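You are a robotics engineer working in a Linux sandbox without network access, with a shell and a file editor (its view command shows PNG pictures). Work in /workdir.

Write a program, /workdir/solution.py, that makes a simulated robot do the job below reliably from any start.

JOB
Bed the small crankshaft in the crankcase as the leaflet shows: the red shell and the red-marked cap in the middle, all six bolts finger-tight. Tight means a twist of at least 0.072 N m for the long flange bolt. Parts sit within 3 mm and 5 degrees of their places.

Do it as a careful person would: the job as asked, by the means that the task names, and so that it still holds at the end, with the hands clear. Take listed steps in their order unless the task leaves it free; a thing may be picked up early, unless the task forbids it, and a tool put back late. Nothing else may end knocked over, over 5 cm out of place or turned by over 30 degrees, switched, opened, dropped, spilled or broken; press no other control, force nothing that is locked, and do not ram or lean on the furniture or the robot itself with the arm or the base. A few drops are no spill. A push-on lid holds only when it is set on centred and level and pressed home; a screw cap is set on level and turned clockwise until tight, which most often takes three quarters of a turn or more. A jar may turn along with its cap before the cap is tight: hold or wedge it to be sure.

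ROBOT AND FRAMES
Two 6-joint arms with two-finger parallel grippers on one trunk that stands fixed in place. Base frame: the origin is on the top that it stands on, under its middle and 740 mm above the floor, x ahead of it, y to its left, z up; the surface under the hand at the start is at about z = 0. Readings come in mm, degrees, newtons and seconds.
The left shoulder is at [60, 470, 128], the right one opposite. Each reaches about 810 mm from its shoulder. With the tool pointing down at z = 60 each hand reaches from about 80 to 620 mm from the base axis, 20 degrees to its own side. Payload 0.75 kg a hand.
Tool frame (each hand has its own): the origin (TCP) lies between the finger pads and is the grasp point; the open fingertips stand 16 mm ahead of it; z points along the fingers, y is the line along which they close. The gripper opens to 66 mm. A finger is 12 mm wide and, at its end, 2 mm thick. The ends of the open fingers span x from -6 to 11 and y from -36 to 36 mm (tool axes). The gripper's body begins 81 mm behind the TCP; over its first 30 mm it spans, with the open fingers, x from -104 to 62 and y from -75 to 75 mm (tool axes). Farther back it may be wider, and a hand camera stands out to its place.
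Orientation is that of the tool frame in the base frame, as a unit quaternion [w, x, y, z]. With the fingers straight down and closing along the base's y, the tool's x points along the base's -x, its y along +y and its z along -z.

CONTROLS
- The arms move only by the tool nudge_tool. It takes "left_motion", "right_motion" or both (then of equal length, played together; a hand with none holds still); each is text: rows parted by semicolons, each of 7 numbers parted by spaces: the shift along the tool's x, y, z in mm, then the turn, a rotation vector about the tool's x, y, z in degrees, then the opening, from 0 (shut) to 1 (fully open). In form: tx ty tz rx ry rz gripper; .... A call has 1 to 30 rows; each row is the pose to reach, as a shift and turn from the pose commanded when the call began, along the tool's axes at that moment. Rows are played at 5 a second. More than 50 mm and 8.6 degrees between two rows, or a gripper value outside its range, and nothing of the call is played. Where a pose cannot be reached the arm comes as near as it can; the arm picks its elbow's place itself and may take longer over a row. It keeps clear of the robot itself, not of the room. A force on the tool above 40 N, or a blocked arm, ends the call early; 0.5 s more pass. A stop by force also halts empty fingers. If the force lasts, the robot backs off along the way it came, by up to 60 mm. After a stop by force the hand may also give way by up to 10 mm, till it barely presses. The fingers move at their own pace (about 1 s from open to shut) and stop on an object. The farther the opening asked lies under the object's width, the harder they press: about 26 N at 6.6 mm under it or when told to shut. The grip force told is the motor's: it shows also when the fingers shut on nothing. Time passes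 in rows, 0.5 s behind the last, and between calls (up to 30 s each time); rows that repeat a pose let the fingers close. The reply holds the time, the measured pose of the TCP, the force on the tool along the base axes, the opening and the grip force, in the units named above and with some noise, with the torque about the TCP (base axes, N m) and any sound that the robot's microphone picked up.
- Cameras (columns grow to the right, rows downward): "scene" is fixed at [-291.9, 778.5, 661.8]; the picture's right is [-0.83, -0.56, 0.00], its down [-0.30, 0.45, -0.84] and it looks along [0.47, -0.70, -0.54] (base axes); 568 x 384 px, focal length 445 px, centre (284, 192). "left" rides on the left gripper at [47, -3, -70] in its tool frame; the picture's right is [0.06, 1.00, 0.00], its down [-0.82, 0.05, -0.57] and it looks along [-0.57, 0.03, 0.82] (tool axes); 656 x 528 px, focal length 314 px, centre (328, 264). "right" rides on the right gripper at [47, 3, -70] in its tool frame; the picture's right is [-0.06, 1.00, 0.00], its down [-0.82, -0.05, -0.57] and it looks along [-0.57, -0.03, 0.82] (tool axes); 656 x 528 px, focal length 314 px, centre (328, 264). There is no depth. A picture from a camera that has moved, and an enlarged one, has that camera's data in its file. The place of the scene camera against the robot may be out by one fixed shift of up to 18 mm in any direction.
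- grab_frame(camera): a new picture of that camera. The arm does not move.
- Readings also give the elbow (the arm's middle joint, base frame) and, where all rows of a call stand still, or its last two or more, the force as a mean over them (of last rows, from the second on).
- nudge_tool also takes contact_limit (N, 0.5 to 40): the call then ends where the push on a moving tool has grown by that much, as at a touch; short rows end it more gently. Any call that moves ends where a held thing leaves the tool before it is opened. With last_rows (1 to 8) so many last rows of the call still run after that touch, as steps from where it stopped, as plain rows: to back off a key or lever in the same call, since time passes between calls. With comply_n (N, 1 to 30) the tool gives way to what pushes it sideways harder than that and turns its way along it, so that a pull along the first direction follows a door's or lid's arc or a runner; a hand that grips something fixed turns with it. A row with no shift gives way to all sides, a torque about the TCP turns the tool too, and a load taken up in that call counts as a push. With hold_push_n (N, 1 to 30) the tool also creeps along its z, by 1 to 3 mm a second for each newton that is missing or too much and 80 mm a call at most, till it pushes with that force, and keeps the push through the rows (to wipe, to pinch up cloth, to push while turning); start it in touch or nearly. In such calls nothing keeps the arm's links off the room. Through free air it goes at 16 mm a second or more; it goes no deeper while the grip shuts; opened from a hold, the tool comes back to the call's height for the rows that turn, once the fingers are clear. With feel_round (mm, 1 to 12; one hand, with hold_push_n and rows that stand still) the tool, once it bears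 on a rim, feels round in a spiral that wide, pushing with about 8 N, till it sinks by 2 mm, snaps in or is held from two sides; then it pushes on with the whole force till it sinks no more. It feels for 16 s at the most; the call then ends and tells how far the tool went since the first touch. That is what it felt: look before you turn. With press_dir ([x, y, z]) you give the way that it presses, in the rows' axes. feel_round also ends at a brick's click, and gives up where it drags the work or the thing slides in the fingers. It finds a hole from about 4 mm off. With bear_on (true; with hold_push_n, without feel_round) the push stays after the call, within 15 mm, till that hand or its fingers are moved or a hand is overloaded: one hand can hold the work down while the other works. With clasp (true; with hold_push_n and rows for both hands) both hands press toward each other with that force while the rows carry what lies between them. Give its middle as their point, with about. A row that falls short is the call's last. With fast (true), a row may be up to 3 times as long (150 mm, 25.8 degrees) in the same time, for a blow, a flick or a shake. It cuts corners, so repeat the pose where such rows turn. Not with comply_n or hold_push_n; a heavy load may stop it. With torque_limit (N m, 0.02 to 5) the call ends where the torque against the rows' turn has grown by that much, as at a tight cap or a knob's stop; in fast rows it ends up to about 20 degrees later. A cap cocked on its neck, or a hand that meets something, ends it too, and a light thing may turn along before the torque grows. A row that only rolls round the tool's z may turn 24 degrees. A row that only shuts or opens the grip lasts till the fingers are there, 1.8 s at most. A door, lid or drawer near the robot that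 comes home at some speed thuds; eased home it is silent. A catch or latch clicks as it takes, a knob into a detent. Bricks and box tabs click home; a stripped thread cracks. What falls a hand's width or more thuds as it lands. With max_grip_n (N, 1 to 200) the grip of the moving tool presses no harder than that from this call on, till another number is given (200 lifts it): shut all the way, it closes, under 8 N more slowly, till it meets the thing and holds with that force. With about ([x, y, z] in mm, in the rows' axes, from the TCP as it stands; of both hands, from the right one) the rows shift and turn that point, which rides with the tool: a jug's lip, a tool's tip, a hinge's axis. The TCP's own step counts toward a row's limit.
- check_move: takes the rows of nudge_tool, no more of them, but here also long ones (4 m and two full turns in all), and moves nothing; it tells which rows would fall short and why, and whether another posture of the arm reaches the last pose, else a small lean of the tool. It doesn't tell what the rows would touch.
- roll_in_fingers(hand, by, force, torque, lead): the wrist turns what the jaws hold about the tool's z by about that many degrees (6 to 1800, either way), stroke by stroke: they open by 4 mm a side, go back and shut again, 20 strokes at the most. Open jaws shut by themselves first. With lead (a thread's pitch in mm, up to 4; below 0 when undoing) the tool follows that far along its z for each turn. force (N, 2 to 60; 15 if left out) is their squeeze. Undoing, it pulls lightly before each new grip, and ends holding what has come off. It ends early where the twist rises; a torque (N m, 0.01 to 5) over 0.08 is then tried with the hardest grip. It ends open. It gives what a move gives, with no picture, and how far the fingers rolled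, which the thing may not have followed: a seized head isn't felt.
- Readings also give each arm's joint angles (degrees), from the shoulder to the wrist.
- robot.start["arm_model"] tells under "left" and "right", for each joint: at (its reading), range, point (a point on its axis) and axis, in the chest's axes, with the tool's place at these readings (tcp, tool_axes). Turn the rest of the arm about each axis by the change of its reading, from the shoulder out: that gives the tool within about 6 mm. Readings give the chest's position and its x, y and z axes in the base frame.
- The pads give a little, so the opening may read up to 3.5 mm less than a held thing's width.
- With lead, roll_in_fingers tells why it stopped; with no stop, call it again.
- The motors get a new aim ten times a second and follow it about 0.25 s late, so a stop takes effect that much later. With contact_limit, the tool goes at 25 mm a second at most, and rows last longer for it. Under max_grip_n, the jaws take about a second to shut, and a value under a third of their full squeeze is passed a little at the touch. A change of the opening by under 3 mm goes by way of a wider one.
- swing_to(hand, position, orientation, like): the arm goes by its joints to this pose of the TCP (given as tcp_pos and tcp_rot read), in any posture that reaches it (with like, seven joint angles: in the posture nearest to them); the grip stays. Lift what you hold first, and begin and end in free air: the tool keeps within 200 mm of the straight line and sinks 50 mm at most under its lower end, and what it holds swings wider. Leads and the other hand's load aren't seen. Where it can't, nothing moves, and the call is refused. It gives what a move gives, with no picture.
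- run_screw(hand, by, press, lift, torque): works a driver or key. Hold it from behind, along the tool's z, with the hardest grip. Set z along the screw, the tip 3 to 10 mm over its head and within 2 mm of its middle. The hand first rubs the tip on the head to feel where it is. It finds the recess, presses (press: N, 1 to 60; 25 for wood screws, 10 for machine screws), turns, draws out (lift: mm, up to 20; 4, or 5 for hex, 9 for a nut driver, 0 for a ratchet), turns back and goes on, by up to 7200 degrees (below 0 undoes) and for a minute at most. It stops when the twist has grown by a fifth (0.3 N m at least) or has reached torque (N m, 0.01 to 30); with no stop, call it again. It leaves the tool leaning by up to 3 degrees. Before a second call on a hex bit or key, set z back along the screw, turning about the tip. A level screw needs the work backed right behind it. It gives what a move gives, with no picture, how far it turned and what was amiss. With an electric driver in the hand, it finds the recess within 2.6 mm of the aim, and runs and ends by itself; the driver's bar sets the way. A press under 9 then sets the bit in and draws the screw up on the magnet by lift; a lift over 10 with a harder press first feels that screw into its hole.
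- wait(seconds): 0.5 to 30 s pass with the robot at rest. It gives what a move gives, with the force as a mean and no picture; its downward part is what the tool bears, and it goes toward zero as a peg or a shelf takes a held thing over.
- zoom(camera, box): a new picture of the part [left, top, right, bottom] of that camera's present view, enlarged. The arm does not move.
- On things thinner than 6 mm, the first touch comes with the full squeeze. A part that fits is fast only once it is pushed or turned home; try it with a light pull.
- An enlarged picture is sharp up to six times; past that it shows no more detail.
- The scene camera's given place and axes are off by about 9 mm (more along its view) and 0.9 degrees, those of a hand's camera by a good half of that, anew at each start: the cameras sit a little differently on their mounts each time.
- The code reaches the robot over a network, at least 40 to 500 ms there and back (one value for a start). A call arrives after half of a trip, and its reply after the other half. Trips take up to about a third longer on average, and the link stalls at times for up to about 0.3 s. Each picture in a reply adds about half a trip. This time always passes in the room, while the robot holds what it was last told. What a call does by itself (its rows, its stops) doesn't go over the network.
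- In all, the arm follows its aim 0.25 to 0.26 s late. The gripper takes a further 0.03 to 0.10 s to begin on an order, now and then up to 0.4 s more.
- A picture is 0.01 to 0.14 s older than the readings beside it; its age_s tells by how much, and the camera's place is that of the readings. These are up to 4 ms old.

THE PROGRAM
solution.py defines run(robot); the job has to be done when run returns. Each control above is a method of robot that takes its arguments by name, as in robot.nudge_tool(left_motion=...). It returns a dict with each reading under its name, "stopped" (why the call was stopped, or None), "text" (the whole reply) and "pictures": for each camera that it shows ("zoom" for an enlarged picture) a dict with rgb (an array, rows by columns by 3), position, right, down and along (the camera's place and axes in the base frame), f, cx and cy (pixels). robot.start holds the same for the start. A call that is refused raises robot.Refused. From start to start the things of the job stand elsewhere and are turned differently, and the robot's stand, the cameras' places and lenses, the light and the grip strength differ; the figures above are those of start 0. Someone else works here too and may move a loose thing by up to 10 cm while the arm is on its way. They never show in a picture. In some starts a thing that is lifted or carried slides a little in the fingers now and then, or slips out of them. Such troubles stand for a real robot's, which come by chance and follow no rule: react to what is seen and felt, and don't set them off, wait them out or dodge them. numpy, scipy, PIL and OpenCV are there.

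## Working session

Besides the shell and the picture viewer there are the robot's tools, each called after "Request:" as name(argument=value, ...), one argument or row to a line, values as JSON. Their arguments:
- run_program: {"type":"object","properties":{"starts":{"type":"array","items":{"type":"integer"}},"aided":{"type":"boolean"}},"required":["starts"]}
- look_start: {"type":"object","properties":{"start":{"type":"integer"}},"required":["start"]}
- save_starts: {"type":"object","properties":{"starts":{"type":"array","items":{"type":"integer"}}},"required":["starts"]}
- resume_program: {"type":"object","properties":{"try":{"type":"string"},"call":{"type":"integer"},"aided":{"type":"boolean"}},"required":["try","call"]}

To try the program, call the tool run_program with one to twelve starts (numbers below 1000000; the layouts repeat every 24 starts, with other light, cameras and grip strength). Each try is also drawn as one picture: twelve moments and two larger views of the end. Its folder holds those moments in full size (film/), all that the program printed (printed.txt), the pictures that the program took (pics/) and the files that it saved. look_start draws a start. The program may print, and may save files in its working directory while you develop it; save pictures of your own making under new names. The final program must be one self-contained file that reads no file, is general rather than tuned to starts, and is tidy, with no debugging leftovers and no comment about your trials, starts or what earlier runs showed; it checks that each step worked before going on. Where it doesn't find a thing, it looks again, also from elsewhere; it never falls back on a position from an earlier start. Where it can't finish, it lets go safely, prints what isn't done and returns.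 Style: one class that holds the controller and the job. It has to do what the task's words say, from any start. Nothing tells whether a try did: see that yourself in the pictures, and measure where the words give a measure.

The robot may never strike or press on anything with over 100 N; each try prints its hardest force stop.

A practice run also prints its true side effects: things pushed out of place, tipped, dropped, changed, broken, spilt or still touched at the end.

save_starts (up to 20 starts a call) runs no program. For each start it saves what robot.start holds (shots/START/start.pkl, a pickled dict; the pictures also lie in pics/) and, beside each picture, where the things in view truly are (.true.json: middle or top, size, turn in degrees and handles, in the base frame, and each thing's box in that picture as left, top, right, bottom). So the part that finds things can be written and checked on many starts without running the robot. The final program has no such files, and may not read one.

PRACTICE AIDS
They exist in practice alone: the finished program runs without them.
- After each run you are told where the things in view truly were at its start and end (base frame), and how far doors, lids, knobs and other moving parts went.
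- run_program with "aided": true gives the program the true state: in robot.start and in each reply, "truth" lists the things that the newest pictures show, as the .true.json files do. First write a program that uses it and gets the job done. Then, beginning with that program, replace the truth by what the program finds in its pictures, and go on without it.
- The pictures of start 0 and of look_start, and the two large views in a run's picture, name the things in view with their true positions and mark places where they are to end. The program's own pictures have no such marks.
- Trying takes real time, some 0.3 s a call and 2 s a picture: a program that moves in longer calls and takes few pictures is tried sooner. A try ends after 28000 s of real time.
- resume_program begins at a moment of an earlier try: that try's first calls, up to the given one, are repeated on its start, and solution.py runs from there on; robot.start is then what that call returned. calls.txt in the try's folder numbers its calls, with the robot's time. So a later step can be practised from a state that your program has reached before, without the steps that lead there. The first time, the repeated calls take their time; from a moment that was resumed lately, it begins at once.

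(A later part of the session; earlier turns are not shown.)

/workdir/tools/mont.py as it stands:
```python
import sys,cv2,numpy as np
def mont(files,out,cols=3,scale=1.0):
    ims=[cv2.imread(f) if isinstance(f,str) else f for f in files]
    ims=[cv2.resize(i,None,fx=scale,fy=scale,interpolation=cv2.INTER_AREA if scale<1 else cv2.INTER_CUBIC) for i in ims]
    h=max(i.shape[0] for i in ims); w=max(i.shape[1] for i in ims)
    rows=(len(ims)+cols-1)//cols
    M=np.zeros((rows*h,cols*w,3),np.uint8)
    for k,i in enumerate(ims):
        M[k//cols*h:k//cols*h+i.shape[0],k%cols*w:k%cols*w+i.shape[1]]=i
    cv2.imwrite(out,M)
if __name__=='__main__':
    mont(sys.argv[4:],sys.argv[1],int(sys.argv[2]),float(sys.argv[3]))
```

```bash
cd /workdir && cat src/p8_job.py src/dev_tail.py exp.py src/p5_arm.py
```

```text
    def tighten(self, bolt):
        """Turns a bolt in by half turns of the wrist till the fingers are forced apart on its head."""
        hand = min(HANDS, key=lambda hand: np.linalg.norm(bolt["place"][:3, 3] - SHOULDER[hand]))
        tips = HANDLING["bolt"]["tips"]
        self.set_fingers(hand, FULL_GAP)
        self.travel(hand, shift(z=20) @ pose(bolt["place"][:3, 3]) @ gripping(tips))
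        picture = self.look(hand, apply(bolt["place"], grid(X, Y, 30, 60)))
        head = upright(self.fit_standing(picture, bolt, 2, range(-30, 30, 10), 0.1)[0])
        first = 90 - 15 * SIDE[hand]
        yaw = first + wrap(heading(head[:3, 0]) - first, 60)
        self.set_fingers(hand, 22)
        self.move(hand, shift(z=14) @ pose(head[:3, 3], rot(Z * yaw)) @ gripping(tips))
        turned = 0
        while turned < 3300:
            sunk = min(turned / 360 * BOLT_PITCH, BOLT_PROUD)
            target = shift(z=-sunk) @ pose(head[:3, 3], rot(Z * yaw)) @ gripping(tips)
            if not turned:
                self.move(hand, target, 4)
            self.settle(hand, target, 1.0 if turned else 0.5, 0.8, (0.5, 0.5, 2), 3 if turned else 12)
            self.set_fingers(hand, 0)
            step, stroke, tight = 180 if turned < 1900 else 20, 0, False
            while stroke < 180 and not tight:
                self.play(hand, [self.aim[hand] @ turn(z=step * share) for share in (0.5, 1)])
                stroke += step
                tight = self.gap(hand) > 12.6 or abs(self.reading[hand + "_wrist_torque"][2]) > 0.24
            turned += stroke
            if tight:
                break
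            self.opening[hand] = 22 / FULL_GAP
            self.play(hand, [self.aim[hand] @ turn(z=angle) for angle in (0, -90, -180)])
        self.let_go(hand, 24, 22)
        bolt["slot"] = shift(z=-BOLT_PROUD) @ bolt["slot"]
        bolt["place"] = self.case @ bolt["slot"]
        self.inspect(hand, bolt)
        return turned

    # ------------------------------------------------------------ the job

    def install(self, kind, seat, relay=None):
        """Brings a part of this kind to its seat, by way of the relay seat where it takes both arms."""
        loose = [part for part in self.things if part["kind"] == kind and part["in"] is not self.crankcase]
        part = min(loose, key=lambda part: min(np.linalg.norm(part["place"][:3, 3] - SHOULDER[hand]) for hand in HANDS))
        nominal = inv(gripping(HANDLING[kind]["tips"]))
        for _ in range(8):
            hands = sorted((hand for hand in HANDS if self.grasps(hand, part)),
                           key=lambda hand: np.linalg.norm(part["place"][:3, 3] - SHOULDER[hand]))
            direct = [hand for hand in hands if self.approach(hand, part, seat, nominal) is not None]
            hand, goal = (direct[0], seat) if direct else (hands[0], relay)
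            if not self.take(hand, part):
                if part["held"] is not None:
                    raise RuntimeError("dropped")
                continue
            if not self.set_in(hand, part, self.approach(hand, part, goal, part["held"])):
                raise RuntimeError("dropped")
            self.inspect(hand, part)
            if goal is seat:
                return part
        raise RuntimeError(f"the {kind} could not be set in")

    def prepare(self):
        for hand in HANDS:
            self.restore_aim(hand)
            self.move(hand, at_height(self.tool(hand), max(self.tool(hand)[2, 3], 240)))
            self.park(hand)
        for hand in HANDS:
            self.calibrate(hand)
        if not self.read_flywheel_end():
            raise RuntimeError("the label at the flywheel end was not found")
        self.crankcase = self.add_thing("crankcase", self.case)
        standing = [self.add_thing(kind, None) for kind in ON_THE_BENCH]
        for holder in standing:
            for kind, slot in CONTENTS.get(holder["kind"], ()):
                self.add_thing(kind, None, holder, slot)
        missing = self.survey(standing)
        if missing:
            raise RuntimeError("not found: " + ", ".join(thing["kind"] for thing in missing))

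    def seats(self):
        """The bearings' places along the crankcase, the one that both arms reach best coming last."""
        return sorted(SADDLES, key=lambda y: -abs(apply(self.case, y * Y)[1]))

    def fit_shells(self):
        holder = next(thing for thing in self.things if thing["kind"] == "shell holder")
        hand = HANDS[int(holder["place"][1, 3] < 0)]
        any(self.locate(hand, holder, pointing_down(holder["place"][:3, 3])) for _ in range(3))
        for y in sorted(SADDLES, key=abs):
            self.install("copper shell" if y else "red shell", shift(y=y))
        self.put_back(holder)

    def fit_crankshaft(self):
        self.install("crankshaft", np.eye(4))

    def fit_caps(self):
        for y in self.seats():
            self.install("narrow cap" if y else "wide cap", shift(y=y), shift(y=self.seats()[-1]))

    def fit_bolts(self):
        height = CAP_HEIGHT + BOLT_PROUD
        near = min((-BOLT_X, BOLT_X), key=lambda x: apply(self.case, x * X)[0])
        for y, x in itertools.product(self.seats(), (-near, near)):
            self.install("bolt", shift(x, y, height), shift(near, self.seats()[-1], height))

    def tighten_bolts(self):
        for bolt in [part for part in self.contents(self.crankcase) if part["kind"] == "bolt"]:
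            self.tighten(bolt)


import resource, zlib, pickle, sys, time, traceback, copy, glob
RESUME=None
def f(v): return '['+' '.join(f'{x:.1f}' for x in np.ravel(v))+']'
class Dev(Assembler):
    def __init__(self, robot):
        self.n=0; self.pics=[]; self.log=[]; self.marks={}; self.lines=[]; self.seen={}; self.shot=0
        if RESUME:
            D=pickle.load(open(min(glob.glob(f'/workdir/runs/{RESUME[0]}*/dump.pkl'),key=len),'rb'))
            self.__dict__.update(D['marks'][RESUME[1]]); self.robot=robot; self.reading=robot.start
            assert self.n==RESUME[1]
        else: super().__init__(robot)
    def note(self,*a,loud=False):
        l=f"{self.n} t{self.reading['t']:.0f} "+' '.join(str(round(x,2)) if isinstance(x,float) else str(x) for x in a); self.lines.append(l)
        if loud: print(l)
    def call(self, control, **a):
        r=super().call(control,**a); self.n+=1
        self.log.append(zlib.compress(pickle.dumps((self.n,control,a,{k:(v[:700] if k=='text' else v) for k,v in r.items() if k!='pictures'}))))
        if r.get('pictures'): self.shot+=1
        if 'left_tcp_pos' in r:
            extra=' '.join(l for l in r['text'].split('\n') if not l.startswith(('t: ','left_','right_','chest','truth')) and 'joints allow' not in l)
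            if r.get('stopped') or extra: self.note(control,'>>',extra[:110],loud=True)
        return r
    def look(self, hand, points=None):
        p=super().look(hand,points); p['n']=self.n
        self.pics.append({**{k:v for k,v in p.items() if k!='rgb'},'png':cv2.imencode('.jpg',p['rgb'][:,:,::-1],[1,97])[1].tobytes()}); return p
    def settle(self,hand,target,*a,**k):
        n=self.n; r=super().settle(hand,target,*a,**k)
        self.note('  settle',r,self.n-n,f(pose_error(target,self.tool(hand))),'z',float(target[2,3])); return r
    def fit_standing(self,p,t,*a):
        r=super().fit_standing(p,t,*a); self.note(' standing',t['kind'],r[1],f(untwist(inv(t['place'])@r[0])),'at',f(r[0][:3,3]),loud=r[1]<.56); return r
    def fit_held(self,p,t):
        r=super().fit_held(p,t); e=untwist(inv(t['held'])@r[0]); self.note(' held',t['kind'],r[1],f(e),loud=r[1]<.5 or abs(e).max()>3); return r
    def fit_case(self,p):
        r=super().fit_case(p); self.note(' case',f(untwist(inv(self.case)@r)),loud=r is self.case); return r
    def fit(self,*a):
        r=super().fit(*a); self.shares=getattr(self,'shares',[])[-9:]+[r[1]]; return r
    def inspect(self,h,t):
        self.shares=[]; r=super().inspect(h,t); self.note('INSPECT',t['kind'],f(t['slot'][:3,3]),max(self.shares[1:]),None if r is None else f(untwist(r))); return r
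    def spot(self,p,t,*a):
        r=super().spot(p,t,*a)
        if r: self.note('spot',t['kind'],float(r),f(t['place'][:3,3]),round(heading(t['place'][:3,0])))
        return r
    def take(self,h,t):
        self.note('TAKE',h,t['kind'],f(t['place'][:3,3])); r=super().take(h,t); self.note('taken',t['kind'],r,self.gap(h),loud=not r); return r
    def slide(self,h,t,s):
        e=untwist(inv(t['place'])@s); r=super().slide(h,t,s); self.note('SLID',t['kind'],f(e),r,loud=True); return r
    def let_go(self,h,*a):
        self.note(' let go at',f(apply(inv(self.case)@self.tool(h),FINGERTIP)),'gap',self.gap(h),'F',self.reading[h+'_ft_force']); return super().let_go(h,*a)
    def install(self,*a):
        self.mark('install '+a[0]); return super().install(*a)
    def tighten(self,b):
        self.mark('tighten'); r=super().tighten(b); self.note('TIGHT',r); return r
    def state(self):
        s={k:v for k,v in self.__dict__.items() if k not in('robot','pics','log','plain_view','reading','marks','lines','install')}
        s['plain_view']={h:{'f':p['f'],'cx':p['cx'],'cy':p['cy'],'rgb':np.zeros((*p['rgb'].shape[:2],0))} for h,p in self.plain_view.items()}
        return copy.deepcopy(s)
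    def mark(self,label=''): self.marks[self.n]=self.state(); self.note('MARK',label); self.dump()
    def dump(self):
        pickle.dump(dict(pics=self.pics,log=self.log,state=self.state(),marks=self.marks),open('dump.pkl','wb'))
        open('notes.txt','w').write('\n'.join(self.lines)+'\n')
np.set_printoptions(suppress=True,linewidth=200,precision=2)
def run(robot):
    d=Dev(robot); t=time.time()
    try: experiment(d)
    except Exception: print(' | '.join(l.strip()[-70:] for l in traceback.format_exc().split('\n') if l.strip() and 'File' not in l and '^' not in l)[-350:])
    print('real',round(time.time()-t),'cpu',round(time.process_time()),'MB',resource.getrusage(0).ru_maxrss//1024); d.dump()
def experiment(d):
    plain=d.install
    def install(kind,*a):
        try: return plain(kind,*a)
        except RuntimeError as e:
            d.note('FAILED',kind,str(e),loud=True); d.mark('failed')
            part=next((t for t in d.things if t['held'] is not None),None)
            if part is None: raise
            h=min(HANDS,key=lambda h:d.opening[h]); d.load[h]=0
            d.set_fingers(h,66); here=d.tool(h); d.look(h)
            d.travel(h,pointing_down((here[0,3]-30,here[1,3],250))); d.look(h)
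            d.things=[t for t in d.things if t is not part]
    for step in(d.prepare,d.fit_shells,d.fit_crankshaft,d.fit_caps,d.fit_bolts):
        d.mark(step.__name__); d.install=install
        try: step()
        finally: del d.install
    for h in HANDS: d.park(h)


# ---------------------------------------------------------------- the arms
# Joint angles: waist, shoulder, elbow, forearm roll, wrist bend, wrist roll.

HANDS = ("left", "right")
SIDE = {"left": 1, "right": -1}
SHOULDER = {hand: np.array((60.0, 470.0 * SIDE[hand], 128.0)) for hand in HANDS}
JOINT_SIGNS = {"left": np.array((-1, 1, 1, -1, 1, -1)), "right": np.ones(6)}
LINKS = (((0, 0, 0), Z), ((0, 0, 0), Y), ((59.5, 0, 300), Y), ((0, 0, 300), Z), ((0, 0, 0), Y), ((0, 0, 0), Z))
UPPER_ARM, FOREARM, WRIST_TO_TOOL = np.hypot(59.5, 300), 300.0, 200.0
LONGEST_REACH = 592.0
FULL_GAP = 66.0
TRAVEL_HEIGHT = 192.0
FINGERTIP = np.array((2.8, 0.0, 16.0))


def joint_frames(hand, joints):
    frames = [pose(SHOULDER[hand])]
    for (link, axis), angle in zip(LINKS, joints):
        frames.append(frames[-1] @ pose(link, rot(axis * angle)))
    return frames[1:]


def tool_pose(hand, joints):
    return joint_frames(hand, joints)[-1] @ shift(z=WRIST_TO_TOOL)


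def tool_jacobian(hand, joints):
    """Shift and turn of the tool, along the base axes, for a degree of each joint."""
    frames = joint_frames(hand, joints)
    tool = apply(frames[-1], WRIST_TO_TOOL * Z)
    axes = [frame[:3, :3] @ axis for frame, (_, axis) in zip(frames, LINKS)]
    return np.array([np.r_[np.radians(np.cross(axis, tool - frame[:3, 3])), axis]
                     for frame, axis in zip(frames, axes)]).T


def to_wrist(hand, tool):
    return apply(tool, -WRIST_TO_TOOL * Z) - SHOULDER[hand]


def joints_for(hand, tool):
    wrist = to_wrist(hand, tool)
    bend = np.arccos(np.clip((wrist @ wrist - UPPER_ARM ** 2 - FOREARM ** 2) / (2 * UPPER_ARM * FOREARM), -1, 1))
    crook = np.arccos(300 / UPPER_ARM)
    shoulder = (np.arctan2(np.hypot(*wrist[:2]), wrist[2]) - crook
                - np.arctan2(FOREARM * np.sin(bend), UPPER_ARM + FOREARM * np.cos(bend)))
    arm = np.r_[heading(wrist), np.degrees((shoulder, bend + crook))]
    rest = (rot(Z * arm[0]) @ rot(Y * (arm[1] + arm[2]))).T @ tool[:3, :3]
    return np.r_[arm, Rotation.from_matrix(rest).as_euler("ZYZ", degrees=True)]


def within_reach(hand, tool):
    joints = joints_for(hand, tool)
    return (np.linalg.norm(to_wrist(hand, tool)) < LONGEST_REACH and joints[2] < 174
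            and abs(joints[3]) < 100 and 15 < joints[4] < 120 and abs(joints[5]) < 166)


def sag_and_friction(hand, joints, load=0.0):
    """How far gravity pulls each joint past its aim, and how far friction lets it trail; load in N."""
    out = np.hypot(*(joint_frames(hand, joints)[-1][:2, 3] - SHOULDER[hand][:2]))
    loaded = -0.0146 * load * tool_jacobian(hand, joints)[2] * (0, 1, 1, 0, 0, 0)
    return (np.array((0, 0.0032 * out - 0.42, 0.5, 0, 0, 0)) + loaded,
            np.array((0.28, 0.22 + 0.0007 * out, 0.38, 0.14, 0.1, 0.21)) + np.abs(loaded) * (0, 0.37, 0.09, 0, 0, 0))


def pointing_down(position, yaw=0.0, pitch=0.0):
    """At yaw 0 the camera is on the robot's side of the fingers; a pitch turns it further down."""
    return pose(position, rot(Z * yaw) @ rot(Y * (180 + pitch)))


def gripping(tips, yaw=0.0):
    """The tool's pose, pointing down, with its fingertips at this point."""
    return pointing_down(tips, yaw) @ pose(-FINGERTIP)


def upright(place):
    return pose(place[:3, 3], rot(Z * heading(place[:3, 0])))


def at_height(place, height):
    return shift(z=height - place[2, 3]) @ place


def leaned(hand, tool):
    """The pose, leant about the fingertips just enough for the arm to reach it."""
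    tips = apply(tool, FINGERTIP)
    axis = unit(np.cross(Z, SHOULDER[hand] - tips))
    options = (pose(tips, rot(axis * angle)) @ pose(-tips) @ tool for angle in np.arange(0, 40, 0.25))
    return next((option for option in options if np.linalg.norm(to_wrist(hand, option)) < LONGEST_REACH), tool)


def pose_error(wanted, actual):
    return np.r_[wanted[:3, 3] - actual[:3, 3], rotvec(wanted[:3, :3] @ actual[:3, :3].T)]


def camera_reading(picture):
    axes = np.stack([picture["right"], picture["down"], picture["along"]], axis=1)
    return pose(picture["position"], Rotation.from_matrix(axes).as_matrix())


def as_rows(steps, opening):
    return "; ".join(" ".join(f"{value:.3f}" for value in (*step, opening)) for step in steps)
```

```bash
cd /workdir && cat src/p1_geometry.py src/p3_models.py src/p4_search.py
```

```text
import itertools

import cv2
import numpy as np
from scipy import ndimage
from scipy.optimize import least_squares
from scipy.spatial import ConvexHull
from scipy.spatial.transform import Rotation

X, Y, Z = np.eye(3)


# ---------------------------------------------------------------- rigid motions (mm, degrees)

def rot(vector):
    return Rotation.from_rotvec(np.radians(vector)).as_matrix()


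def rotvec(matrix):
    return np.degrees(Rotation.from_matrix(matrix[:3, :3]).as_rotvec())


def pose(position=(0, 0, 0), rotation=np.eye(3)):
    out = np.eye(4)
    out[:3, :3], out[:3, 3] = rotation, position
    return out


def shift(x=0.0, y=0.0, z=0.0):
    return pose((x, y, z))


def turn(x=0.0, y=0.0, z=0.0):
    return pose(rotation=rot((x, y, z)))


def twist(six):
    return pose(six[:3], rot(six[3:]))


def untwist(matrix):
    return np.r_[matrix[:3, 3], rotvec(matrix)]


def inv(matrix):
    return pose(-matrix[:3, :3].T @ matrix[:3, 3], matrix[:3, :3].T)


def apply(matrix, points):
    return np.asarray(points, float) @ matrix[:3, :3].T + matrix[:3, 3]


def unit(vectors):
    vectors = np.asarray(vectors, float)
    return vectors / np.maximum(np.linalg.norm(vectors, axis=-1, keepdims=True), 1e-9)


def heading(vector):
    return float(np.degrees(np.arctan2(vector[1], vector[0])))


def wrap(angle, period=360.0):
    return (angle + period / 2) % period - period / 2


def angle_between(a, b):
    return float(np.degrees(np.arccos(np.clip(unit(a) @ unit(b), -1, 1))))


# ---------------------------------------------------------------- the parts
# All frames have y along the crankshaft and z up. The crankcase's origin is the middle of the
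# middle bearing, on the parting plane; the flywheel end is -y and the label lies at -x.

SADDLES = (-66.0, 0.0, 66.0)
BOLT_X = 26.5
CASE_HOLES = np.array([(x, y, 0) for y in SADDLES for x in (-BOLT_X, BOLT_X)]
                      + [(x, y, 0) for y in (-66, -33, 0, 33, 66) for x in (-54.5, 54.5)], float)


def crankcase_shape():
    edges = [arc(hole, 4.0 if index < 6 else 2.5, cue=DARK) for index, hole in enumerate(CASE_HOLES)]
    solids = []
    for y in SADDLES:
        half = 9 if y else 11
        edges += [arc((0, y + side * half, 0), 17, X, -Z, (5, 175), step=2.5) for side in (-1, 1)]
        for s in (-1, 1):
            solids += [box((s * 36.3, s * 50.2), (y - half, y + half), (-1, 5)),
                       box((s * 17, s * 44), (y - half, y + half), (-30, 0))]
            edges += [line((s * 18, y + side * half, 0), (s * 35, y + side * half, 0), step=2) for side in (-1, 1)]
    for s in (-1, 1):
        solids.append(box((s * 44, s * 59), (-75, 75), (-6, 0)))
        edges.append(line((s * 59, -70, 0), (s * 59, 70, 0), step=3))
        edges += [line((s * 44, side * 13, 0), (s * 44, side * 55, 0), step=2.5) for side in (-1, 1)]
    return shape(edges, solids)


def outline(half_x, half_y, height, corner=5):
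    """The top rim of a holder's plate."""
    return [edge for s in (-1, 1) for edge in (
        line((s * half_x, corner - half_y, height), (s * half_x, half_y - corner, height), s * X, cue=BRIGHT, step=2.5),
        line((corner - half_x, s * half_y, height), (half_x - corner, s * half_y, height), s * Y, cue=BRIGHT, step=2.5))]


def shell_shape(half):
    """The origin is on the axis; the open side is up."""
    edges = []
    for s in (-1, 1):
        edges += [arc((0, s * half, 0), 15.2, X, -Z, (3, 177), -s * Y, WARM, s * Y),
                  arc((0, s * half, 0), 15.35, X, -Z, (3, 177), s * Y, WARM),
                  line((s * 15.2, 1 - half, 0), (s * 15.2, half - 1, 0), s * X, cue=WARM, step=1),
                  line((s * 17, 1 - half, 0), (s * 17, half - 1, 0))]
    solids = [solid([(r * np.cos(b), y, -r * np.sin(b)) for r in (15.6, 17) for y in (-half, half)
                     for b in np.radians(np.clip((a - 4, a + 26), 0, 180))]) for a in np.arange(0, 180, 22.5)]
    return shape(edges, solids)


def shell_holder_shape():
    solids = [box((-21, 21), (y - 5.5, y + 5.5), (7, 13)) for y in (-52, 0, 52)]
    solids += [box((s * 16, s * 21), (y - 5.5, y + 5.5), (7, 24.5)) for y in (-52, 0, 52) for s in (-1, 1)]
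    return shape(outline(26, 72, 7), solids)


def crankshaft_shape():
    """The origin is the middle of the middle journal; the flange is at -y, the keyway on top."""
    edges, solids, rounds = [], [], []
    corner, tangent = 57.7, 72.4
    for s in (-1, 1):
        pin = -s * X
        flank = np.cos(np.radians(tangent)) * pin + np.sin(np.radians(tangent)) * Z
        profile = [31 * (np.sin(a) * Z - np.cos(a) * pin) for a in np.radians(np.linspace(-corner, corner, 9))]
        profile += [15 * pin + 15.5 * (np.sin(a) * Z + np.cos(a) * pin)
                    for a in np.radians(np.linspace(-tangent, tangent, 9))]
        for inner, outer in ((11.5, 20.5), (46.5, 55.4)):
            solids.append(solid([point + s * y * Y for point in profile for y in (inner + 0.5, outer - 0.5)]))
            edges.append(line(profile[8] + s * (inner + 1) * Y, profile[8] + s * (outer - 1) * Y))
            for y, chamfer in ((inner, 1), (inner + 1, 0), (outer - 1, 0), (outer, 1)):
                edges += [arc(s * y * Y, 31 - chamfer, -pin, Z, (2 - corner, corner - 2), step=2),
                          arc(s * y * Y + 15 * pin, 15.5 - chamfer, pin, Z, (-tangent, tangent), step=2),
                          line(s * y * Y + profile[8] - chamfer * flank,
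                               s * y * Y + 15 * pin + (15.5 - chamfer) * flank, step=2)]
        rounds += [(15 * pin + s * 20.5 * Y, 15 * pin + s * 46.5 * Y, 12, ANY), (s * 55.4 * Y, s * 78 * Y, 15, ANY)]
    rounds += [(-11.5 * Y, 11.5 * Y, 15, ANY), (-78 * Y, -85 * Y, 22.5, ANY), (78 * Y, 104 * Y, 11, ANY)]
    for start, end, radius, _ in rounds:
        solids.append(rod(start, end, radius, 16))
        edges += [arc(start, radius, X, Z, step=2), arc(end, radius, X, Z, step=2)]
    return shape(edges, solids, rounds)


def cap_shape(half, marked):
    """The origin is on the bearing's axis, in the face that the cap stands on."""
    arch = half - 0.8
    edges = []
    solids = [solid([(s * x, t * arch, z) for s in (-1, 1) for t in (-1, 1)
                     for x, z in ((18.8, 14), (18.8, 24.7), (6, 28.5))])]
    for s in (-1, 1):
        solids += [box((s * 16, s * 36), (-half, half), (0, 14)), box((s * 18.8, s * 36), (-half, half), (0, 27.6))]
        for inset, z in ((0.55, 28), (0, 27.45)):
            edges += [line((s * x, 2 - half, z), (s * x, half - 2, z)) for x in (36 - inset, 18.7 + inset)]
            edges += [line((s * 20.5, t * (half - inset), z), (s * 34, t * (half - inset), z)) for t in (-1, 1)]
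        edges += [arc((s * BOLT_X, 0, 28), 5, step=0.9), arc((s * BOLT_X, 0, 27.5), 4.5, cue=DARK, step=0.9),
                  line((s * 36, 2 - half, 0), (s * 36, half - 2, 0), facing=s * X),
                  line((-6, s * arch, 28.5), (6, s * arch, 28.5)),
                  arc((0, s * half, 0), 15.15, X, Z, (10, 170), s * Y, step=2)]
        for t in (-1, 1):
            edges += [line((s * 20, t * half, 0), (s * 34, t * half, 0), facing=t * Y),
                      line((s * 17.8, t * arch, 25), (s * 6, t * arch, 28.5)),
                      line((s * 35.5, t * (half - 0.3), 2), (s * 35.5, t * (half - 0.3), 26), facing=s * X, step=2.5)]
        if marked:
            edges += [line((s * 7, -4.5, 28.6), (s * 7, 4.5, 28.6), s * X, cue=WARM),
                      line((-4, s * 7.5, 28.6), (4, s * 7.5, 28.6), s * Y, cue=WARM)]
    return shape(edges, solids)


def bolt_shape():
    """The origin is under the flange; two flats of the head face along y."""
    angle = np.radians(np.arange(7) * 60)
    corners = np.c_[np.cos(angle), np.sin(angle), 0 * angle] / np.cos(np.pi / 6)
    edges = [line(flat * a + z * Z, flat * b + z * Z, unit(a + b), facing * unit(a + b), step=1)
             for a, b in zip(corners, corners[1:]) for flat, z, facing in ((6.5, 1.4, 1), (6.5, 9.2, 0), (5.87, 10.45, 0))]
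    edges += [arc(0.5 * Z, 8.3, cue=DARK, step=1), arc(1.4 * Z, 7.55, step=1), arc(-39.5 * Z, 3.4, cue=DARK, step=0.7)]
    solids = [solid([flat * corner + z * Z for corner in corners[:6] for flat, z in ((6.5, 1.4), (6.5, 9.2), (5.87, 10.45))]),
              rod(0 * Z, 0.9 * Z, 8.5, 20), rod(-39 * Z, 0 * Z, 3.6)]
    return shape(edges, solids, [(-38.5 * Z, -14 * Z, 4.0, DARK)])


def finger_shape(gap):
    """Both fingers in the tool frame: the outline that the hand's camera sees."""
    edges, solids = [], []
    for s, y, thick in ((-1, gap / 2 - 0.07, 1.76), (1, gap / 2 - 0.07, 1.53)):
        def corner(near, outer, back):
            return (7.8 + 0.2 * back if near else -2.1 - 0.36 * back,
                    s * (y + thick + 0.445 * back if outer else y + 0.1 * back), 16 - back)
        edges += [line(corner(1, 0, 0), corner(0, 0, 0), -s * Y, cue=DARK, step=0.7),
                  line(corner(1, 0, 0), corner(1, 1, 0), Z, cue=DARK, step=0.4),
                  line(corner(1, 1, 1), corner(1, 1, 30), s * Y, cue=DARK, step=1),
                  line(corner(0, 0, 1), corner(0, 0, 35), -s * Y, cue=DARK, step=1)]
        solids += [solid([corner(near, outer, back) for near in (0, 1) for outer in (0, 1) for back in (0, 85)]),
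                   box((0, 22), (s * (y + 8), s * (y + 60)), (-65, -32))]
    return {**shape(edges), "hiders": {"solids": solids, "margin": -0.8}}


def combine(members):
    """One model of several, each given with its pose."""
    edges, solids, rounds = [], [], []
    for model, place in members:
        turned = model["edges"][:, :12].reshape(-1, 4, 3) @ place[:3, :3].T
        turned[:, 0] += place[:3, 3]
        edges.append(np.c_[turned.reshape(-1, 12), model["edges"][:, 12]])
        solids += [planes @ inv(place) for planes in model["solids"]]
        rounds += [(apply(place, start), apply(place, end), *rest) for start, end, *rest in model["rounds"]]
    return shape(edges, solids, rounds)


CASE = crankcase_shape()
CASE_HEIGHT = 72.0
CAP_HEIGHT = 28.0
SHAPES = {"crankcase": CASE, "red shell": shell_shape(10.8), "copper shell": shell_shape(8.8), "crankshaft": crankshaft_shape(),
          "wide cap": cap_shape(10.5, True), "narrow cap": cap_shape(8.5, False), "bolt": bolt_shape(),
          "shell holder": shell_holder_shape(),
          "crankshaft holder": shape(outline(36, 85, 7)),
          "bolt holder": shape(outline(42, 66, 30), [box((-42, 42), (-66, 66), (0, 30))])}
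CONTENTS = {"shell holder": [("red shell" if y < 0 else "copper shell", shift(0, y, 30)) for y in (-52, 0, 52)],
            "crankshaft holder": [("crankshaft", shift(z=42))],
            "bolt holder": [("bolt", shift(x, y, 44)) for x in (-23, 23) for y in (-46, 0, 46)]}
FOOTPRINTS = {"crankcase": (80, 113), "mast": (50, 50), "shell holder": (26, 72), "crankshaft holder": (36, 104),
              "bolt holder": (42, 66), "wide cap": (36, 11), "narrow cap": (36, 9)}
ON_THE_BENCH = ("shell holder", "bolt holder", "wide cap", "narrow cap", "narrow cap", "crankshaft holder")

# Where the fingertips take each part and how wide it reads there, its weight (N), the turn after which it
# looks the same, the room that the fingers get round it and how far above its seat it is looked at.
HANDLING = {kind: dict(zip(("tips", "width", "weight", "period", "room", "hover"), row)) for kind, *row in (
    ("red shell", (0, 0, -19), 21.0, 0.0, 180, 14, 28),
    ("copper shell", (0, 0, -19), 16.8, 0.0, 180, 14, 28),
    ("crankshaft", (0, 0, 10), 41.0, 13.0, 360, 12, 45),
    ("wide cap", (0, 0, 23.5), 21.4, 2.2, 180, 6, 38),
    ("narrow cap", (0, 0, 23.5), 17.2, 1.8, 180, 6, 38),
    ("bolt", (-2.8, 0, 4), 12.0, 0.0, 60, 11, 39))}
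BOLT_PROUD = 8.0
BOLT_PITCH = 1.25


# ---------------------------------------------------------------- finding things in a picture

def plan_view(picture, camera, height, centre, half, scale):
    """The picture laid onto a level plane: colours, what it covers, and x and y of its pixels."""
    steps = np.arange(-half, half, 1 / scale)
    xs, ys = np.meshgrid(centre[0] + steps, centre[1] + steps)
    seen = apply(inv(camera), np.dstack([xs, ys, np.full_like(xs, height)]))
    pixels = project(picture, seen)
    smooth = cv2.GaussianBlur(picture["rgb"].astype(np.float32), (0, 0), 0.6)
    colours = cv2.remap(smooth, pixels.astype(np.float32), None, cv2.INTER_LINEAR, borderMode=cv2.BORDER_REPLICATE)
    return colours, in_frame(picture, pixels, 1) & (seen[..., 2] > 20), xs, ys


def dark_spots(picture, camera, height, centre, half, radius, least=0.22):
    """Round dark spots of about this radius on a level plane: rows of x, y, z and contrast."""
    scale = 6 / radius
    colours, covered, xs, ys = plan_view(picture, camera, height, centre, half, scale)
    light = colours.max(2)
    inner, near = cv2.GaussianBlur(light, (0, 0), 2.2), cv2.GaussianBlur(light, (0, 0), 1.0)
    ring = np.sort([np.roll(near, (round(8.6 * np.sin(a)), round(8.6 * np.cos(a))), (0, 1))
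                    for a in np.arange(12) * np.pi / 6], axis=0)
    contrast = np.where(covered, (ring[1] + ring[5] - 2 * inner) / (ring[1] + ring[5] + 16), 0)
    contrast = cv2.GaussianBlur(np.where(ring[1] > 1.15 * inner, contrast, 0).astype(np.float32), (0, 0), 1.2)
    peaks = (contrast == ndimage.maximum_filter(contrast, 11)) & (contrast > least)
    spots = np.c_[xs[peaks], ys[peaks], np.full(peaks.sum(), height), contrast[peaks]]
    return spots[np.argsort(-spots[:, 3])]


def fit_points(picture, points, pixels, place, spread, tolerances):
    """Draws model points onto the nearest of the pixels; gives the pose and how many matched."""
    prior, stiff, close = place.copy(), np.diag(1 / np.array(spread, float) ** 2), []
    for tolerance in tolerances:
        seen = apply(place, points)
        gaps = (pixels[None] - project(picture, seen)[:, None]) * seen[:, 2, None, None] / picture["f"]
        nearest = np.linalg.norm(gaps, axis=2).argmin(1)
        gaps = gaps[np.arange(len(points)), nearest]
        close = np.linalg.norm(gaps, axis=1) < tolerance
        if close.sum() < 2:
            break
        jacobian = np.vstack([edge_jacobian(picture, points[close], place, np.tile(axis, (close.sum(), 1)), seen[close])
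                              * seen[close, 2:] / picture["f"] for axis in np.eye(2)])
        place = place @ twist(np.linalg.solve(jacobian.T @ jacobian + stiff, jacobian.T @ gaps[close].T.ravel()
                                              - stiff @ untwist(inv(prior) @ place)))
    return place, int(np.sum(close))


def find_crankcase(picture, camera, others):
    """The crankcase's pose in the camera's frame, from its holes; either end may come first."""
    large = dark_spots(picture, camera, 70, (150, 0), 190, 4.0)[:16]
    small = dark_spots(picture, camera, 70, (150, 0), 190, 2.5, 0.15)[:40]
    pixels = project(picture, apply(inv(camera), np.vstack([large, small])[:, :3]))
    trials = []
    for a, b in itertools.combinations(large[:, :3], 2):
        size = np.linalg.norm(a - b) / (2 * BOLT_X)
        if 0.75 < size < 1.3:
            for y in SADDLES:
                place = inv(camera) @ pose((a + b) / 2, rot(Z * heading(b - a)))
                place[:3, 3] /= size
                trials.append(fit_points(picture, CASE_HOLES, pixels, place @ shift(y=-y),
                                         (20, 20, 20, 4, 4, 5), (7, 7, 5, 4, 3, 2, 1.5)))
    fits = [(fit_model([picture], CASE, place, (5, 5, 8, 3, 3, 3), 2.0, others), count)
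            for place, count in sorted(trials, key=lambda trial: -trial[1])[:4] if count >= 6]
    fits = [fit for fit, count in fits if fit[1] > (0.6 if count < 11 else 0.38) and fit[2] > 200]
    return max(fits, key=lambda fit: fit[1] * fit[2]) if fits else None


def direction_maps(picture, shrink):
    """For eight directions, how strongly an edge across that direction shows near each pixel."""
    maps = picture.setdefault("maps", {})
    if shrink not in maps:
        small = cv2.resize(picture["rgb"].astype(np.float32), None, fx=1 / shrink, fy=1 / shrink,
                           interpolation=cv2.INTER_AREA)
        tone = np.sqrt(cv2.GaussianBlur(small, (0, 0), 0.6) + 4)
        across, down = (cv2.Sobel(tone, -1, *order) / 4 for order in ((1, 0), (0, 1)))
        whole = np.sqrt((across ** 2 + down ** 2).mean(2)) + 1e-6
        layers = []
        for angle in np.arange(8) * np.pi / 8:
            along = np.sqrt(((across * np.cos(angle) + down * np.sin(angle)) ** 2).mean(2))
            layer = ((along / whole) ** 8 * whole ** 2 / (whole ** 2 + 0.5)).astype(np.float32)
            layers.append(cv2.GaussianBlur(cv2.dilate(layer, np.ones((2, 2))), (0, 0), 0.9))
        maps[shrink] = np.array(layers) - 0.8 * np.mean(layers, axis=0)
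    return maps[shrink]


def sweep(picture, model, places, offsets, others=(), step=2.0, count=3):
    """The poses whose edges lie best on the picture's, among the places moved by each of the offsets.

    All is in the camera's frame; step is the offsets' spacing."""
    scale = picture["f"] / max(places[0][2, 3], 50)
    shrink = max(1, int(round(scale * step / 2.6)))
    maps, found = direction_maps(picture, shrink), []
    for place in places:
        edges = visible_edges(picture, model, place, others, 300)
        if len(edges) < 12:
            continue
        _, normals, seen = edge_geometry(picture, edges, place)
        layers = np.round(np.arctan2(normals[:, 1], normals[:, 0]) * 8 / np.pi).astype(int) % 8
        pixels = ((project(picture, seen + offsets[:, None]) + 0.5) / shrink + 0.5).astype(int)
        pixels = np.clip(pixels, 0, np.array(maps.shape[:0:-1]) - 1)
        scores = maps[layers, pixels[..., 1], pixels[..., 0]].mean(1)
        found.append((scores.max(), pose(offsets[scores.argmax()]) @ place))
    return sorted(found, key=lambda entry: -entry[0])[:count]


def grid(first, second, half, step):
    """Offsets in the plane of two directions."""
    steps = np.arange(-half, half + step / 2, step)
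    return np.array([a * first + b * second for a in steps for b in steps])


def clutter(picture, points):
    """For points in the camera's frame: 1 where the picture shows a thing, 0 on the blue bench, else 0.5."""
    if "clutter" not in picture:
        smooth = cv2.GaussianBlur(picture["rgb"].astype(np.float32), (0, 0), 1.5) + 8
        blue = np.log(smooth[..., 2] / smooth[..., 0])
        picture["clutter"] = blue < np.percentile(blue, 80) - 0.23
    pixels = project(picture, points)
    inside = in_frame(picture, pixels, 0)
    pixels = pixels.astype(int) * inside[..., None]
    return np.where(inside, picture["clutter"][pixels[..., 1], pixels[..., 0]], 0.5)


def scan(picture, model, period, rest=np.eye(4), cell=90.0):
    """Fits (share of edges, pose) of a model that rests anywhere on the bench in view, best first."""
    seen = inv(picture["camera"])
    points = model["edges"][::len(model["edges"]) // 24, :3]
    middle, radius = points.mean(0), np.linalg.norm(points - points.mean(0), axis=1).max()
    core, ring = middle + 0.7 * (points - middle), middle + (points - middle) * (1.3 + 12 / radius)
    step = max(3.0, radius / 22)
    yaw_step = period / round(period * max(radius, 30) / step / 200)
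    spread = np.r_[np.abs(rest[:3, :3].T) @ (4, 4, 2), np.abs(rest[:3, :3].T) @ (0.3, 0.3, 5)]
    offsets, found = grid(seen[:3, 0], seen[:3, 1], cell / 2, step), []
    for corner in grid(X, Y, 3 * cell, cell) + picture["camera"][:3, 3] * (1, 1, 0):
        near = offsets[clutter(picture, apply(seen @ pose(corner) @ rest, middle) + offsets) == 1]
        for yaw in np.arange(0, period, yaw_step) if len(near) else ():
            place = seen @ pose(corner, rot(Z * yaw)) @ rest
            fitting = near[clutter(picture, apply(place, core) + near[:, None]).mean(1) > 0.8]
            fitting = fitting[clutter(picture, apply(place, ring) + fitting[:, None]).mean(1) < 0.7]
            if len(fitting):
                found += sweep(picture, model, [place], fitting, step=step)
    fits, others = [], [picture["fingers"]]
    for _, place in sorted(found, key=lambda entry: -entry[0]):
        if len(fits) < 6 and sum(np.linalg.norm((place - tried)[:3, 3]) < 15 for *_, tried in fits) < 2:
            nearby = [place @ inv(rest) @ turn(z=yaw_step * share) @ rest for share in (-0.5, -0.25, 0, 0.25, 0.5)]
            for _, start in sweep(picture, model, nearby, grid(seen[:3, 0], seen[:3, 1], 6, 1.5), others, 1.5, 1):
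                fitted, share, count, _ = fit_model([picture], model, start, spread, 2.5, others)
                whole = len(visible_edges({**picture, "f": 1.0}, model, fitted))
                fits.append((share * min(1.0, count / (0.7 * whole + 1)), picture["camera"] @ fitted, place))
    return sorted((fit[:2] for fit in fits), key=lambda fit: -fit[0])


def redness(picture, point):
    """The logarithm of red over green where a point (base frame) shows."""
    column, row = np.maximum(project(picture, apply(inv(picture["camera"]), point)), 2).astype(int)
    patch = picture["rgb"][row - 2:row + 3, column - 2:column + 3].reshape(-1, 3)
    red, green, _ = np.log(np.median(patch, axis=0) + 4) if len(patch) else (0, 0, 0)
    return red - green


def is_marked(picture, cap):
    """Whether the top of the cap at this pose is redder in the middle than beside it."""
    left, middle, right = (redness(picture, apply(cap, (x, 0, CAP_HEIGHT))) for x in (-14, 0, 14))
    return middle - min(left, right) > 0.35


def read_label(picture, centre):
    """Which way along y the arrow of a label points (its spaces lie toward that end); 0 without a label."""
    colours, covered, xs, _ = plan_view(picture, picture["camera"], centre[2], centre, 33, 5)
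    light = colours.mean(2)
    paper = cv2.morphologyEx(light, cv2.MORPH_CLOSE, np.ones((11, 11)))
    ink = (light < 0.7 * paper) & covered & (np.abs(xs - centre[0]) < 4.5)
    rows = np.flatnonzero(ink.sum(1) > 1)
    if len(rows) < 120:
        return 0
    spaces = rows[np.argsort(-np.diff(rows))[:2]]
    return np.sign(spaces.mean() - (rows[0] + rows[-1]) / 2)
```

```bash
cd /workdir && cat src/p2_edges.py; cat tools/core.py; ls runs | tail -40; df -h . | tail -1
```

```text
# ---------------------------------------------------------------- edge models
# An edge is an array of samples: point (3), tangent (3), outward direction (3), the normal of
# a face that must look at the camera (3; zero for none) and the cue by which it shows (1).

ANY, DARK, BRIGHT, WARM = range(4)


def samples(points, tangents, outward, facing, cue):
    count = len(points)
    return np.hstack([points] + [np.broadcast_to(np.asarray(v, float), (count, 3))
                                 for v in (tangents, outward, facing)] + [np.full((count, 1), cue)])


def line(start, end, outward=(0, 0, 0), facing=(0, 0, 0), cue=ANY, step=1.5):
    start, end = np.array(start, float), np.array(end, float)
    count = max(2, int(round(np.linalg.norm(end - start) / step)))
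    along = (np.arange(count)[:, None] + 0.5) / count
    return samples(start + along * (end - start), unit(end - start), outward, facing, cue)


def arc(centre, radius, u=X, v=Y, span=(0, 360), facing=(0, 0, 0), cue=ANY, outward=None, step=1.2):
    count = max(4, int(round(np.radians(span[1] - span[0]) * radius / step)))
    angle = np.radians(span[0] + (span[1] - span[0]) * (np.arange(count)[:, None] + 0.5) / count)
    radial = np.cos(angle) * u + np.sin(angle) * v
    return samples(centre + radius * radial, np.cos(angle) * v - np.sin(angle) * u,
                   radial if outward is None else outward, facing, cue)


def solid(corners):
    """A convex body that hides what lies behind it, as the planes of its faces."""
    return np.unique(ConvexHull(np.array(corners, float)).equations.round(4), axis=0)


def box(xs, ys, zs):
    return solid(list(itertools.product(xs, ys, zs)))


def rod(start, end, radius, sides=12):
    start, end = np.array(start, float), np.array(end, float)
    u = unit(np.cross(end - start, (0.3, 0.5, 0.7)))
    v = unit(np.cross(end - start, u))
    angle = np.arange(sides)[:, None] * 2 * np.pi / sides
    ring = radius * (np.cos(angle) * u + np.sin(angle) * v)
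    return solid(np.vstack([start + ring, end + ring]))


def shape(edges, solids=(), rounds=()):
    """rounds are cylinders (start, end, radius, cue), whose outlines depend on the view."""
    return {"edges": np.vstack(edges), "solids": list(solids), "rounds": list(rounds)}


def hidden(points, eye, solids, margin=0.35):
    """Which of the points lie behind one of the solids, seen from the eye."""
    out = np.zeros(len(points), bool)
    for planes in solids:
        at_eye = planes[:, :3] @ eye + planes[:, 3] + margin
        rate = (points - eye) @ planes[:, :3].T
        rate[np.abs(rate) < 1e-9] = 1e-9
        crossing = -at_eye / rate
        enter = np.where(rate < 0, crossing, 0).max(1)
        leave = np.where(rate > 0, crossing, 1).min(1)
        out |= np.maximum(enter, 0) < np.minimum(leave, 1)
    return out


def project(picture, points):
    """Pixels of points given in the camera's frame."""
    depth = np.maximum(points[..., 2:], 1.0)
    return points[..., :2] / depth * picture["f"] + (picture["cx"], picture["cy"])


def in_frame(picture, pixels, border=3):
    rows, columns = picture["rgb"].shape[:2]
    return ((pixels > border) & (pixels < (columns - 1 - border, rows - 1 - border))).all(-1)


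def visible_edges(picture, model, place, others=(), most=10000):
    """The model's samples that show when it lies at place (camera frame) among the others."""
    eye = inv(place)[:3, 3]
    edges = [model["edges"]]
    for start, end, radius, cue in model["rounds"]:
        start, end = np.array(start, float), np.array(end, float)
        axis = unit(end - start)
        sight = eye - start - axis * ((eye - start) @ axis)
        near = radius / max(np.linalg.norm(sight), 1e-6)
        if near < 0.9:
            for side in (-1, 1):
                out = near * unit(sight) + side * np.sqrt(1 - near ** 2) * np.cross(axis, unit(sight))
                edges.append(line(start + radius * out, end + radius * out, out, cue=cue, step=1.0))
    edges = np.vstack(edges)
    edges = edges[::len(edges) // most + 1]
    seen = apply(place, edges[:, :3])
    keep = (seen[:, 2] > 20) & in_frame(picture, project(picture, seen))
    sight = unit(eye - edges[:, :3])
    keep &= (np.abs(edges[:, 9:12]).sum(1) == 0) | ((edges[:, 9:12] * sight).sum(1) > 0.1)
    keep &= np.abs((edges[:, 3:6] * sight).sum(1)) < 0.97
    edges = edges[keep]
    edges = edges[~hidden(edges[:, :3], eye, model["solids"])]
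    for other, where in others:
        edges = edges[~hidden(apply(inv(where) @ place, edges[:, :3]), inv(where)[:3, 3],
                              other["solids"], margin=other.get("margin", 0.35))]
    return edges


def edge_geometry(picture, edges, place):
    """Pixel, outward normal in the picture and camera-frame point of each sample."""
    seen = apply(place, edges[:, :3])
    pixels = project(picture, seen)
    tangent = unit(project(picture, apply(place, edges[:, :3] + 0.2 * edges[:, 3:6])) - pixels)
    normal = tangent[:, ::-1] * (1, -1)
    outward = project(picture, apply(place, edges[:, :3] + 0.2 * edges[:, 6:9])) - pixels
    return pixels, normal * np.where((normal * outward).sum(1) < 0, -1, 1)[:, None], seen


def edge_strength(picture, pixels, normals, cues, reach):
    """How strongly an edge of each sample's cue shows at -reach..reach pixels along its normal."""
    if "tone" not in picture:
        picture["tone"] = np.sqrt(cv2.GaussianBlur(picture["rgb"].astype(np.float32), (0, 0), 0.7) + 4)
    steps = np.arange(-reach - 1, reach + 2)
    profile = 0
    for aside in (-1.5, 0, 1.5):
        grid = (pixels[:, None] + steps[:, None] * normals[:, None]
                + aside * (normals[:, ::-1] * (1, -1))[:, None]).astype(np.float32)
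        profile = profile + cv2.remap(picture["tone"], grid, None, cv2.INTER_LINEAR,
                                      borderMode=cv2.BORDER_REPLICATE) / 3
    slope = profile[:, 2:] - profile[:, :-2]
    light = slope.mean(2)
    by_cue = np.stack([np.sqrt((slope ** 2).mean(2)), light, -light, slope[..., 2] - slope[..., 0]])
    return np.maximum(by_cue[cues.astype(int), np.arange(len(cues))], 0)


def match_edges(picture, edges, place, reach):
    """For each sample the offset (pixels) of the likeliest edge nearby and its weight."""
    pixels, normals, seen = edge_geometry(picture, edges, place)
    strength = edge_strength(picture, pixels, normals, edges[:, 12], int(np.ceil(reach)) + 1)
    before, middle, after = strength[:, :-2], strength[:, 1:-1], strength[:, 2:]
    offsets = np.arange(middle.shape[1]) - middle.shape[1] // 2
    offsets = offsets + np.clip(0.5 * (before - after) / np.minimum(before - 2 * middle + after, -1e-6), -0.5, 0.5)
    worth = np.where((middle >= before) & (middle > after) & (middle > 0.22), middle / (middle + 1.0), 0)
    best = (worth * np.exp(-0.7 * (offsets / reach) ** 2)).argmax(1)
    rows = np.arange(len(edges))
    return offsets[rows, best], worth[rows, best], normals, seen


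def edge_jacobian(picture, edges, place, normals, seen):
    """Pixels moved along each normal for a twist of the model in its own frame."""
    along = np.c_[normals, -(normals * seen[:, :2]).sum(1) / seen[:, 2]] * picture["f"] / seen[:, 2:]
    along = along @ place[:3, :3]
    return np.hstack([along, np.radians(np.cross(edges[:, :3], along))])


def fit_model(pictures, model, guess, spread, reach=2.5, others=(), prior=None):
    """Draws a model onto its edges in pictures that share one camera frame.

    spread is how far (mm, degrees, in the model's frame) the pose may lie from the prior,
    reach how far (mm) edges are looked for at first. Gives the pose, the share of the samples
    that found their edge, their number and the pose's information matrix."""
    place = guess.copy()
    prior = guess if prior is None else prior
    stiff = np.diag(1 / np.array(spread, float) ** 2)
    share, count, information = 0.0, 0, stiff
    for stage in np.geomspace(reach, min(reach, 0.5), 4):
        shown = [(p, visible_edges(p, model, place, others)) for p in pictures]
        shown = [(p, edges) for p, edges in shown if len(edges)]
        count = sum(len(edges) for _, edges in shown)
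        if count < 12:
            return place, 0.0, count, stiff
        for _ in range(3):
            rows = []
            for picture, edges in shown:
                scale = picture["f"] / np.median(apply(place, edges[:, :3])[:, 2])
                pixels = max(stage * scale, 2.0)
                offset, worth, normals, seen = match_edges(picture, edges, place, pixels)
                rows.append(np.c_[edge_jacobian(picture, edges, place, normals, seen), offset, worth,
                                  np.full((len(edges), 3), (pixels, np.hypot(0.25 * scale, 0.7), 0.3 * scale + 0.4))])
            rows = np.vstack(rows)
            jacobian, (offset, worth, pixels, noise, tolerance) = rows[:, :6], rows[:, 6:].T
            step = np.zeros(6)
            for _ in range(4):
                miss = offset - jacobian @ step
                weight = worth / (1 + (miss / (0.4 * pixels)) ** 2) ** 2 / noise ** 2
                information = jacobian.T @ (jacobian * weight[:, None]) + stiff
                step = np.linalg.solve(information, jacobian.T @ (weight * offset)
                                       - stiff @ untwist(inv(prior) @ place))
            place = place @ twist(step)
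            share = float(np.mean((worth > 0) & (np.abs(offset - jacobian @ step) < tolerance)))
    return place, share, count, information
import glob,json
exec(compile(''.join(open(_f).read() for _f in sorted(glob.glob('/workdir/src/p[1-9]_*.py'))),'src','exec'))
def load(p):
    c=json.load(open(p[:-4]+'.json')); c={k:np.array(v) if isinstance(v,list) else v for k,v in c.items()}
    c['rgb']=cv2.imread(p)[:,:,::-1].copy(); return c
def camT(c):
    u,_,v=np.linalg.svd(np.stack([c['right'],c['down'],c['along']],1)); return pose(c['position'],u@v)
def overlay(c,items,others=(),scale=1):
    im=cv2.resize(c['rgb'][:,:,::-1],None,fx=scale,fy=scale,interpolation=cv2.INTER_CUBIC).copy()
    for m,M in items:
        e=visible_edges(c,m,M,others)
        if not len(e): continue
        sc=c['f']/np.median(apply(M,e[:,:3])[:,2])
        off,w,n,s=match_edges(c,e,M,max(2,.5*sc))
        for p,o,ww in zip(project(c,s),off,w):
            cv2.circle(im,tuple((((p+.5)*scale-.5)*16).astype(int)),int(16*1.1),(0,255,0) if ww>0 and abs(o)<.3*sc+.4 else (255,0,255),-1,cv2.LINE_AA,4)
    return im
from mont import mont
def dims(builder,par,free,views,reach=(1.5,1,.7,.5,.4),others=None,spread=[20]*6):
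    """fit dimensions: views = [(pic,place)]; builder(**par) must keep the number of samples (uses nearest-sample mapping otherwise)"""
    par=dict(par); Ms=[v[1] for v in views]
    for r in reach:
      for it in range(2):
        m=builder(**par); Js=[];os_=[];ws=[]
        for k,(c,_) in enumerate(views):
            M=Ms[k]; e=visible_edges(c,m,M,others[k] if others else ()); sc=c['f']/np.median(apply(M,e[:,:3])[:,2])
            off,w,n,s=match_edges(c,e,M,max(2,r*sc)); J=np.zeros((len(e),len(free)+6*len(views)))
            J[:,len(free)+6*k:][:,:6]=edge_jacobian(c,e,M,n,s)
            for i,f in enumerate(free):
                e2=visible_edges(c,builder(**{**par,f:par[f]+.002}),M)
                from scipy.spatial import cKDTree
                d,j=cKDTree(e2[:,:3]).query(e[:,:3])
                J[:,i]=np.where(d<.02,((project(c,apply(M,e2[j,:3]))-project(c,s))*n).sum(1)/.002,0)
            Js.append(J/sc);os_.append(off/sc);ws.append(w)
        J=np.vstack(Js);o=np.concatenate(os_);w=np.concatenate(ws);x=np.zeros(J.shape[1])
        for _ in range(5):
            W=w/(1+((o-J@x)/(.4*r))**2)**2
            x=np.linalg.solve(J.T@(J*W[:,None])+np.eye(len(x))*1e-3+np.diag([.05]*len(free)+[0]*6*len(views)),J.T@(W*o))
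        for i,f in enumerate(free): par[f]+=x[i]
        Ms=[M@twist(x[len(free)+6*k:][:6]) for k,M in enumerate(Ms)]
    print({k:round(float(par[k]),2) for k in free},'inl',np.mean((abs(o-J@x)<.2)&(w>0)).round(2))
    return par,Ms
import pickle
np.set_printoptions(suppress=True,linewidth=200,precision=2)
def dump(run):
    d=pickle.load(open(glob.glob(f'/workdir/runs/{run.rstrip("/")}{"" if run.endswith("/") else "*"}/dump.pkl')[0],'rb'))
    for p in d['pics']: p['rgb']=cv2.imdecode(np.frombuffer(p['png'],np.uint8),1)[:,:,::-1].copy()
    import zlib
    d['log']=[pickle.loads(zlib.decompress(e)) if isinstance(e,bytes) else e for e in d['log']]
    return d
025_start18
026_start18
027_start18
028_start18
029_start18
030_start14
030_start2
030_start3
031_start14
031_start28
031_start3
031_start32
031_start34
031_start35
031_start36
031_start37
031_start40
031_start42
031_start43
031_start45
034_start12
034_start14
034_start18
034_start30
034_start35
034_start37
034_start38
034_start43
034_start48
034_start59
035_start28
035_start3
035_start34
035_start35
035_start36
035_start37
035_start40
035_start42
035_start43
035_start45
/dev/vda        252G  3.1G   79G   4% /
```

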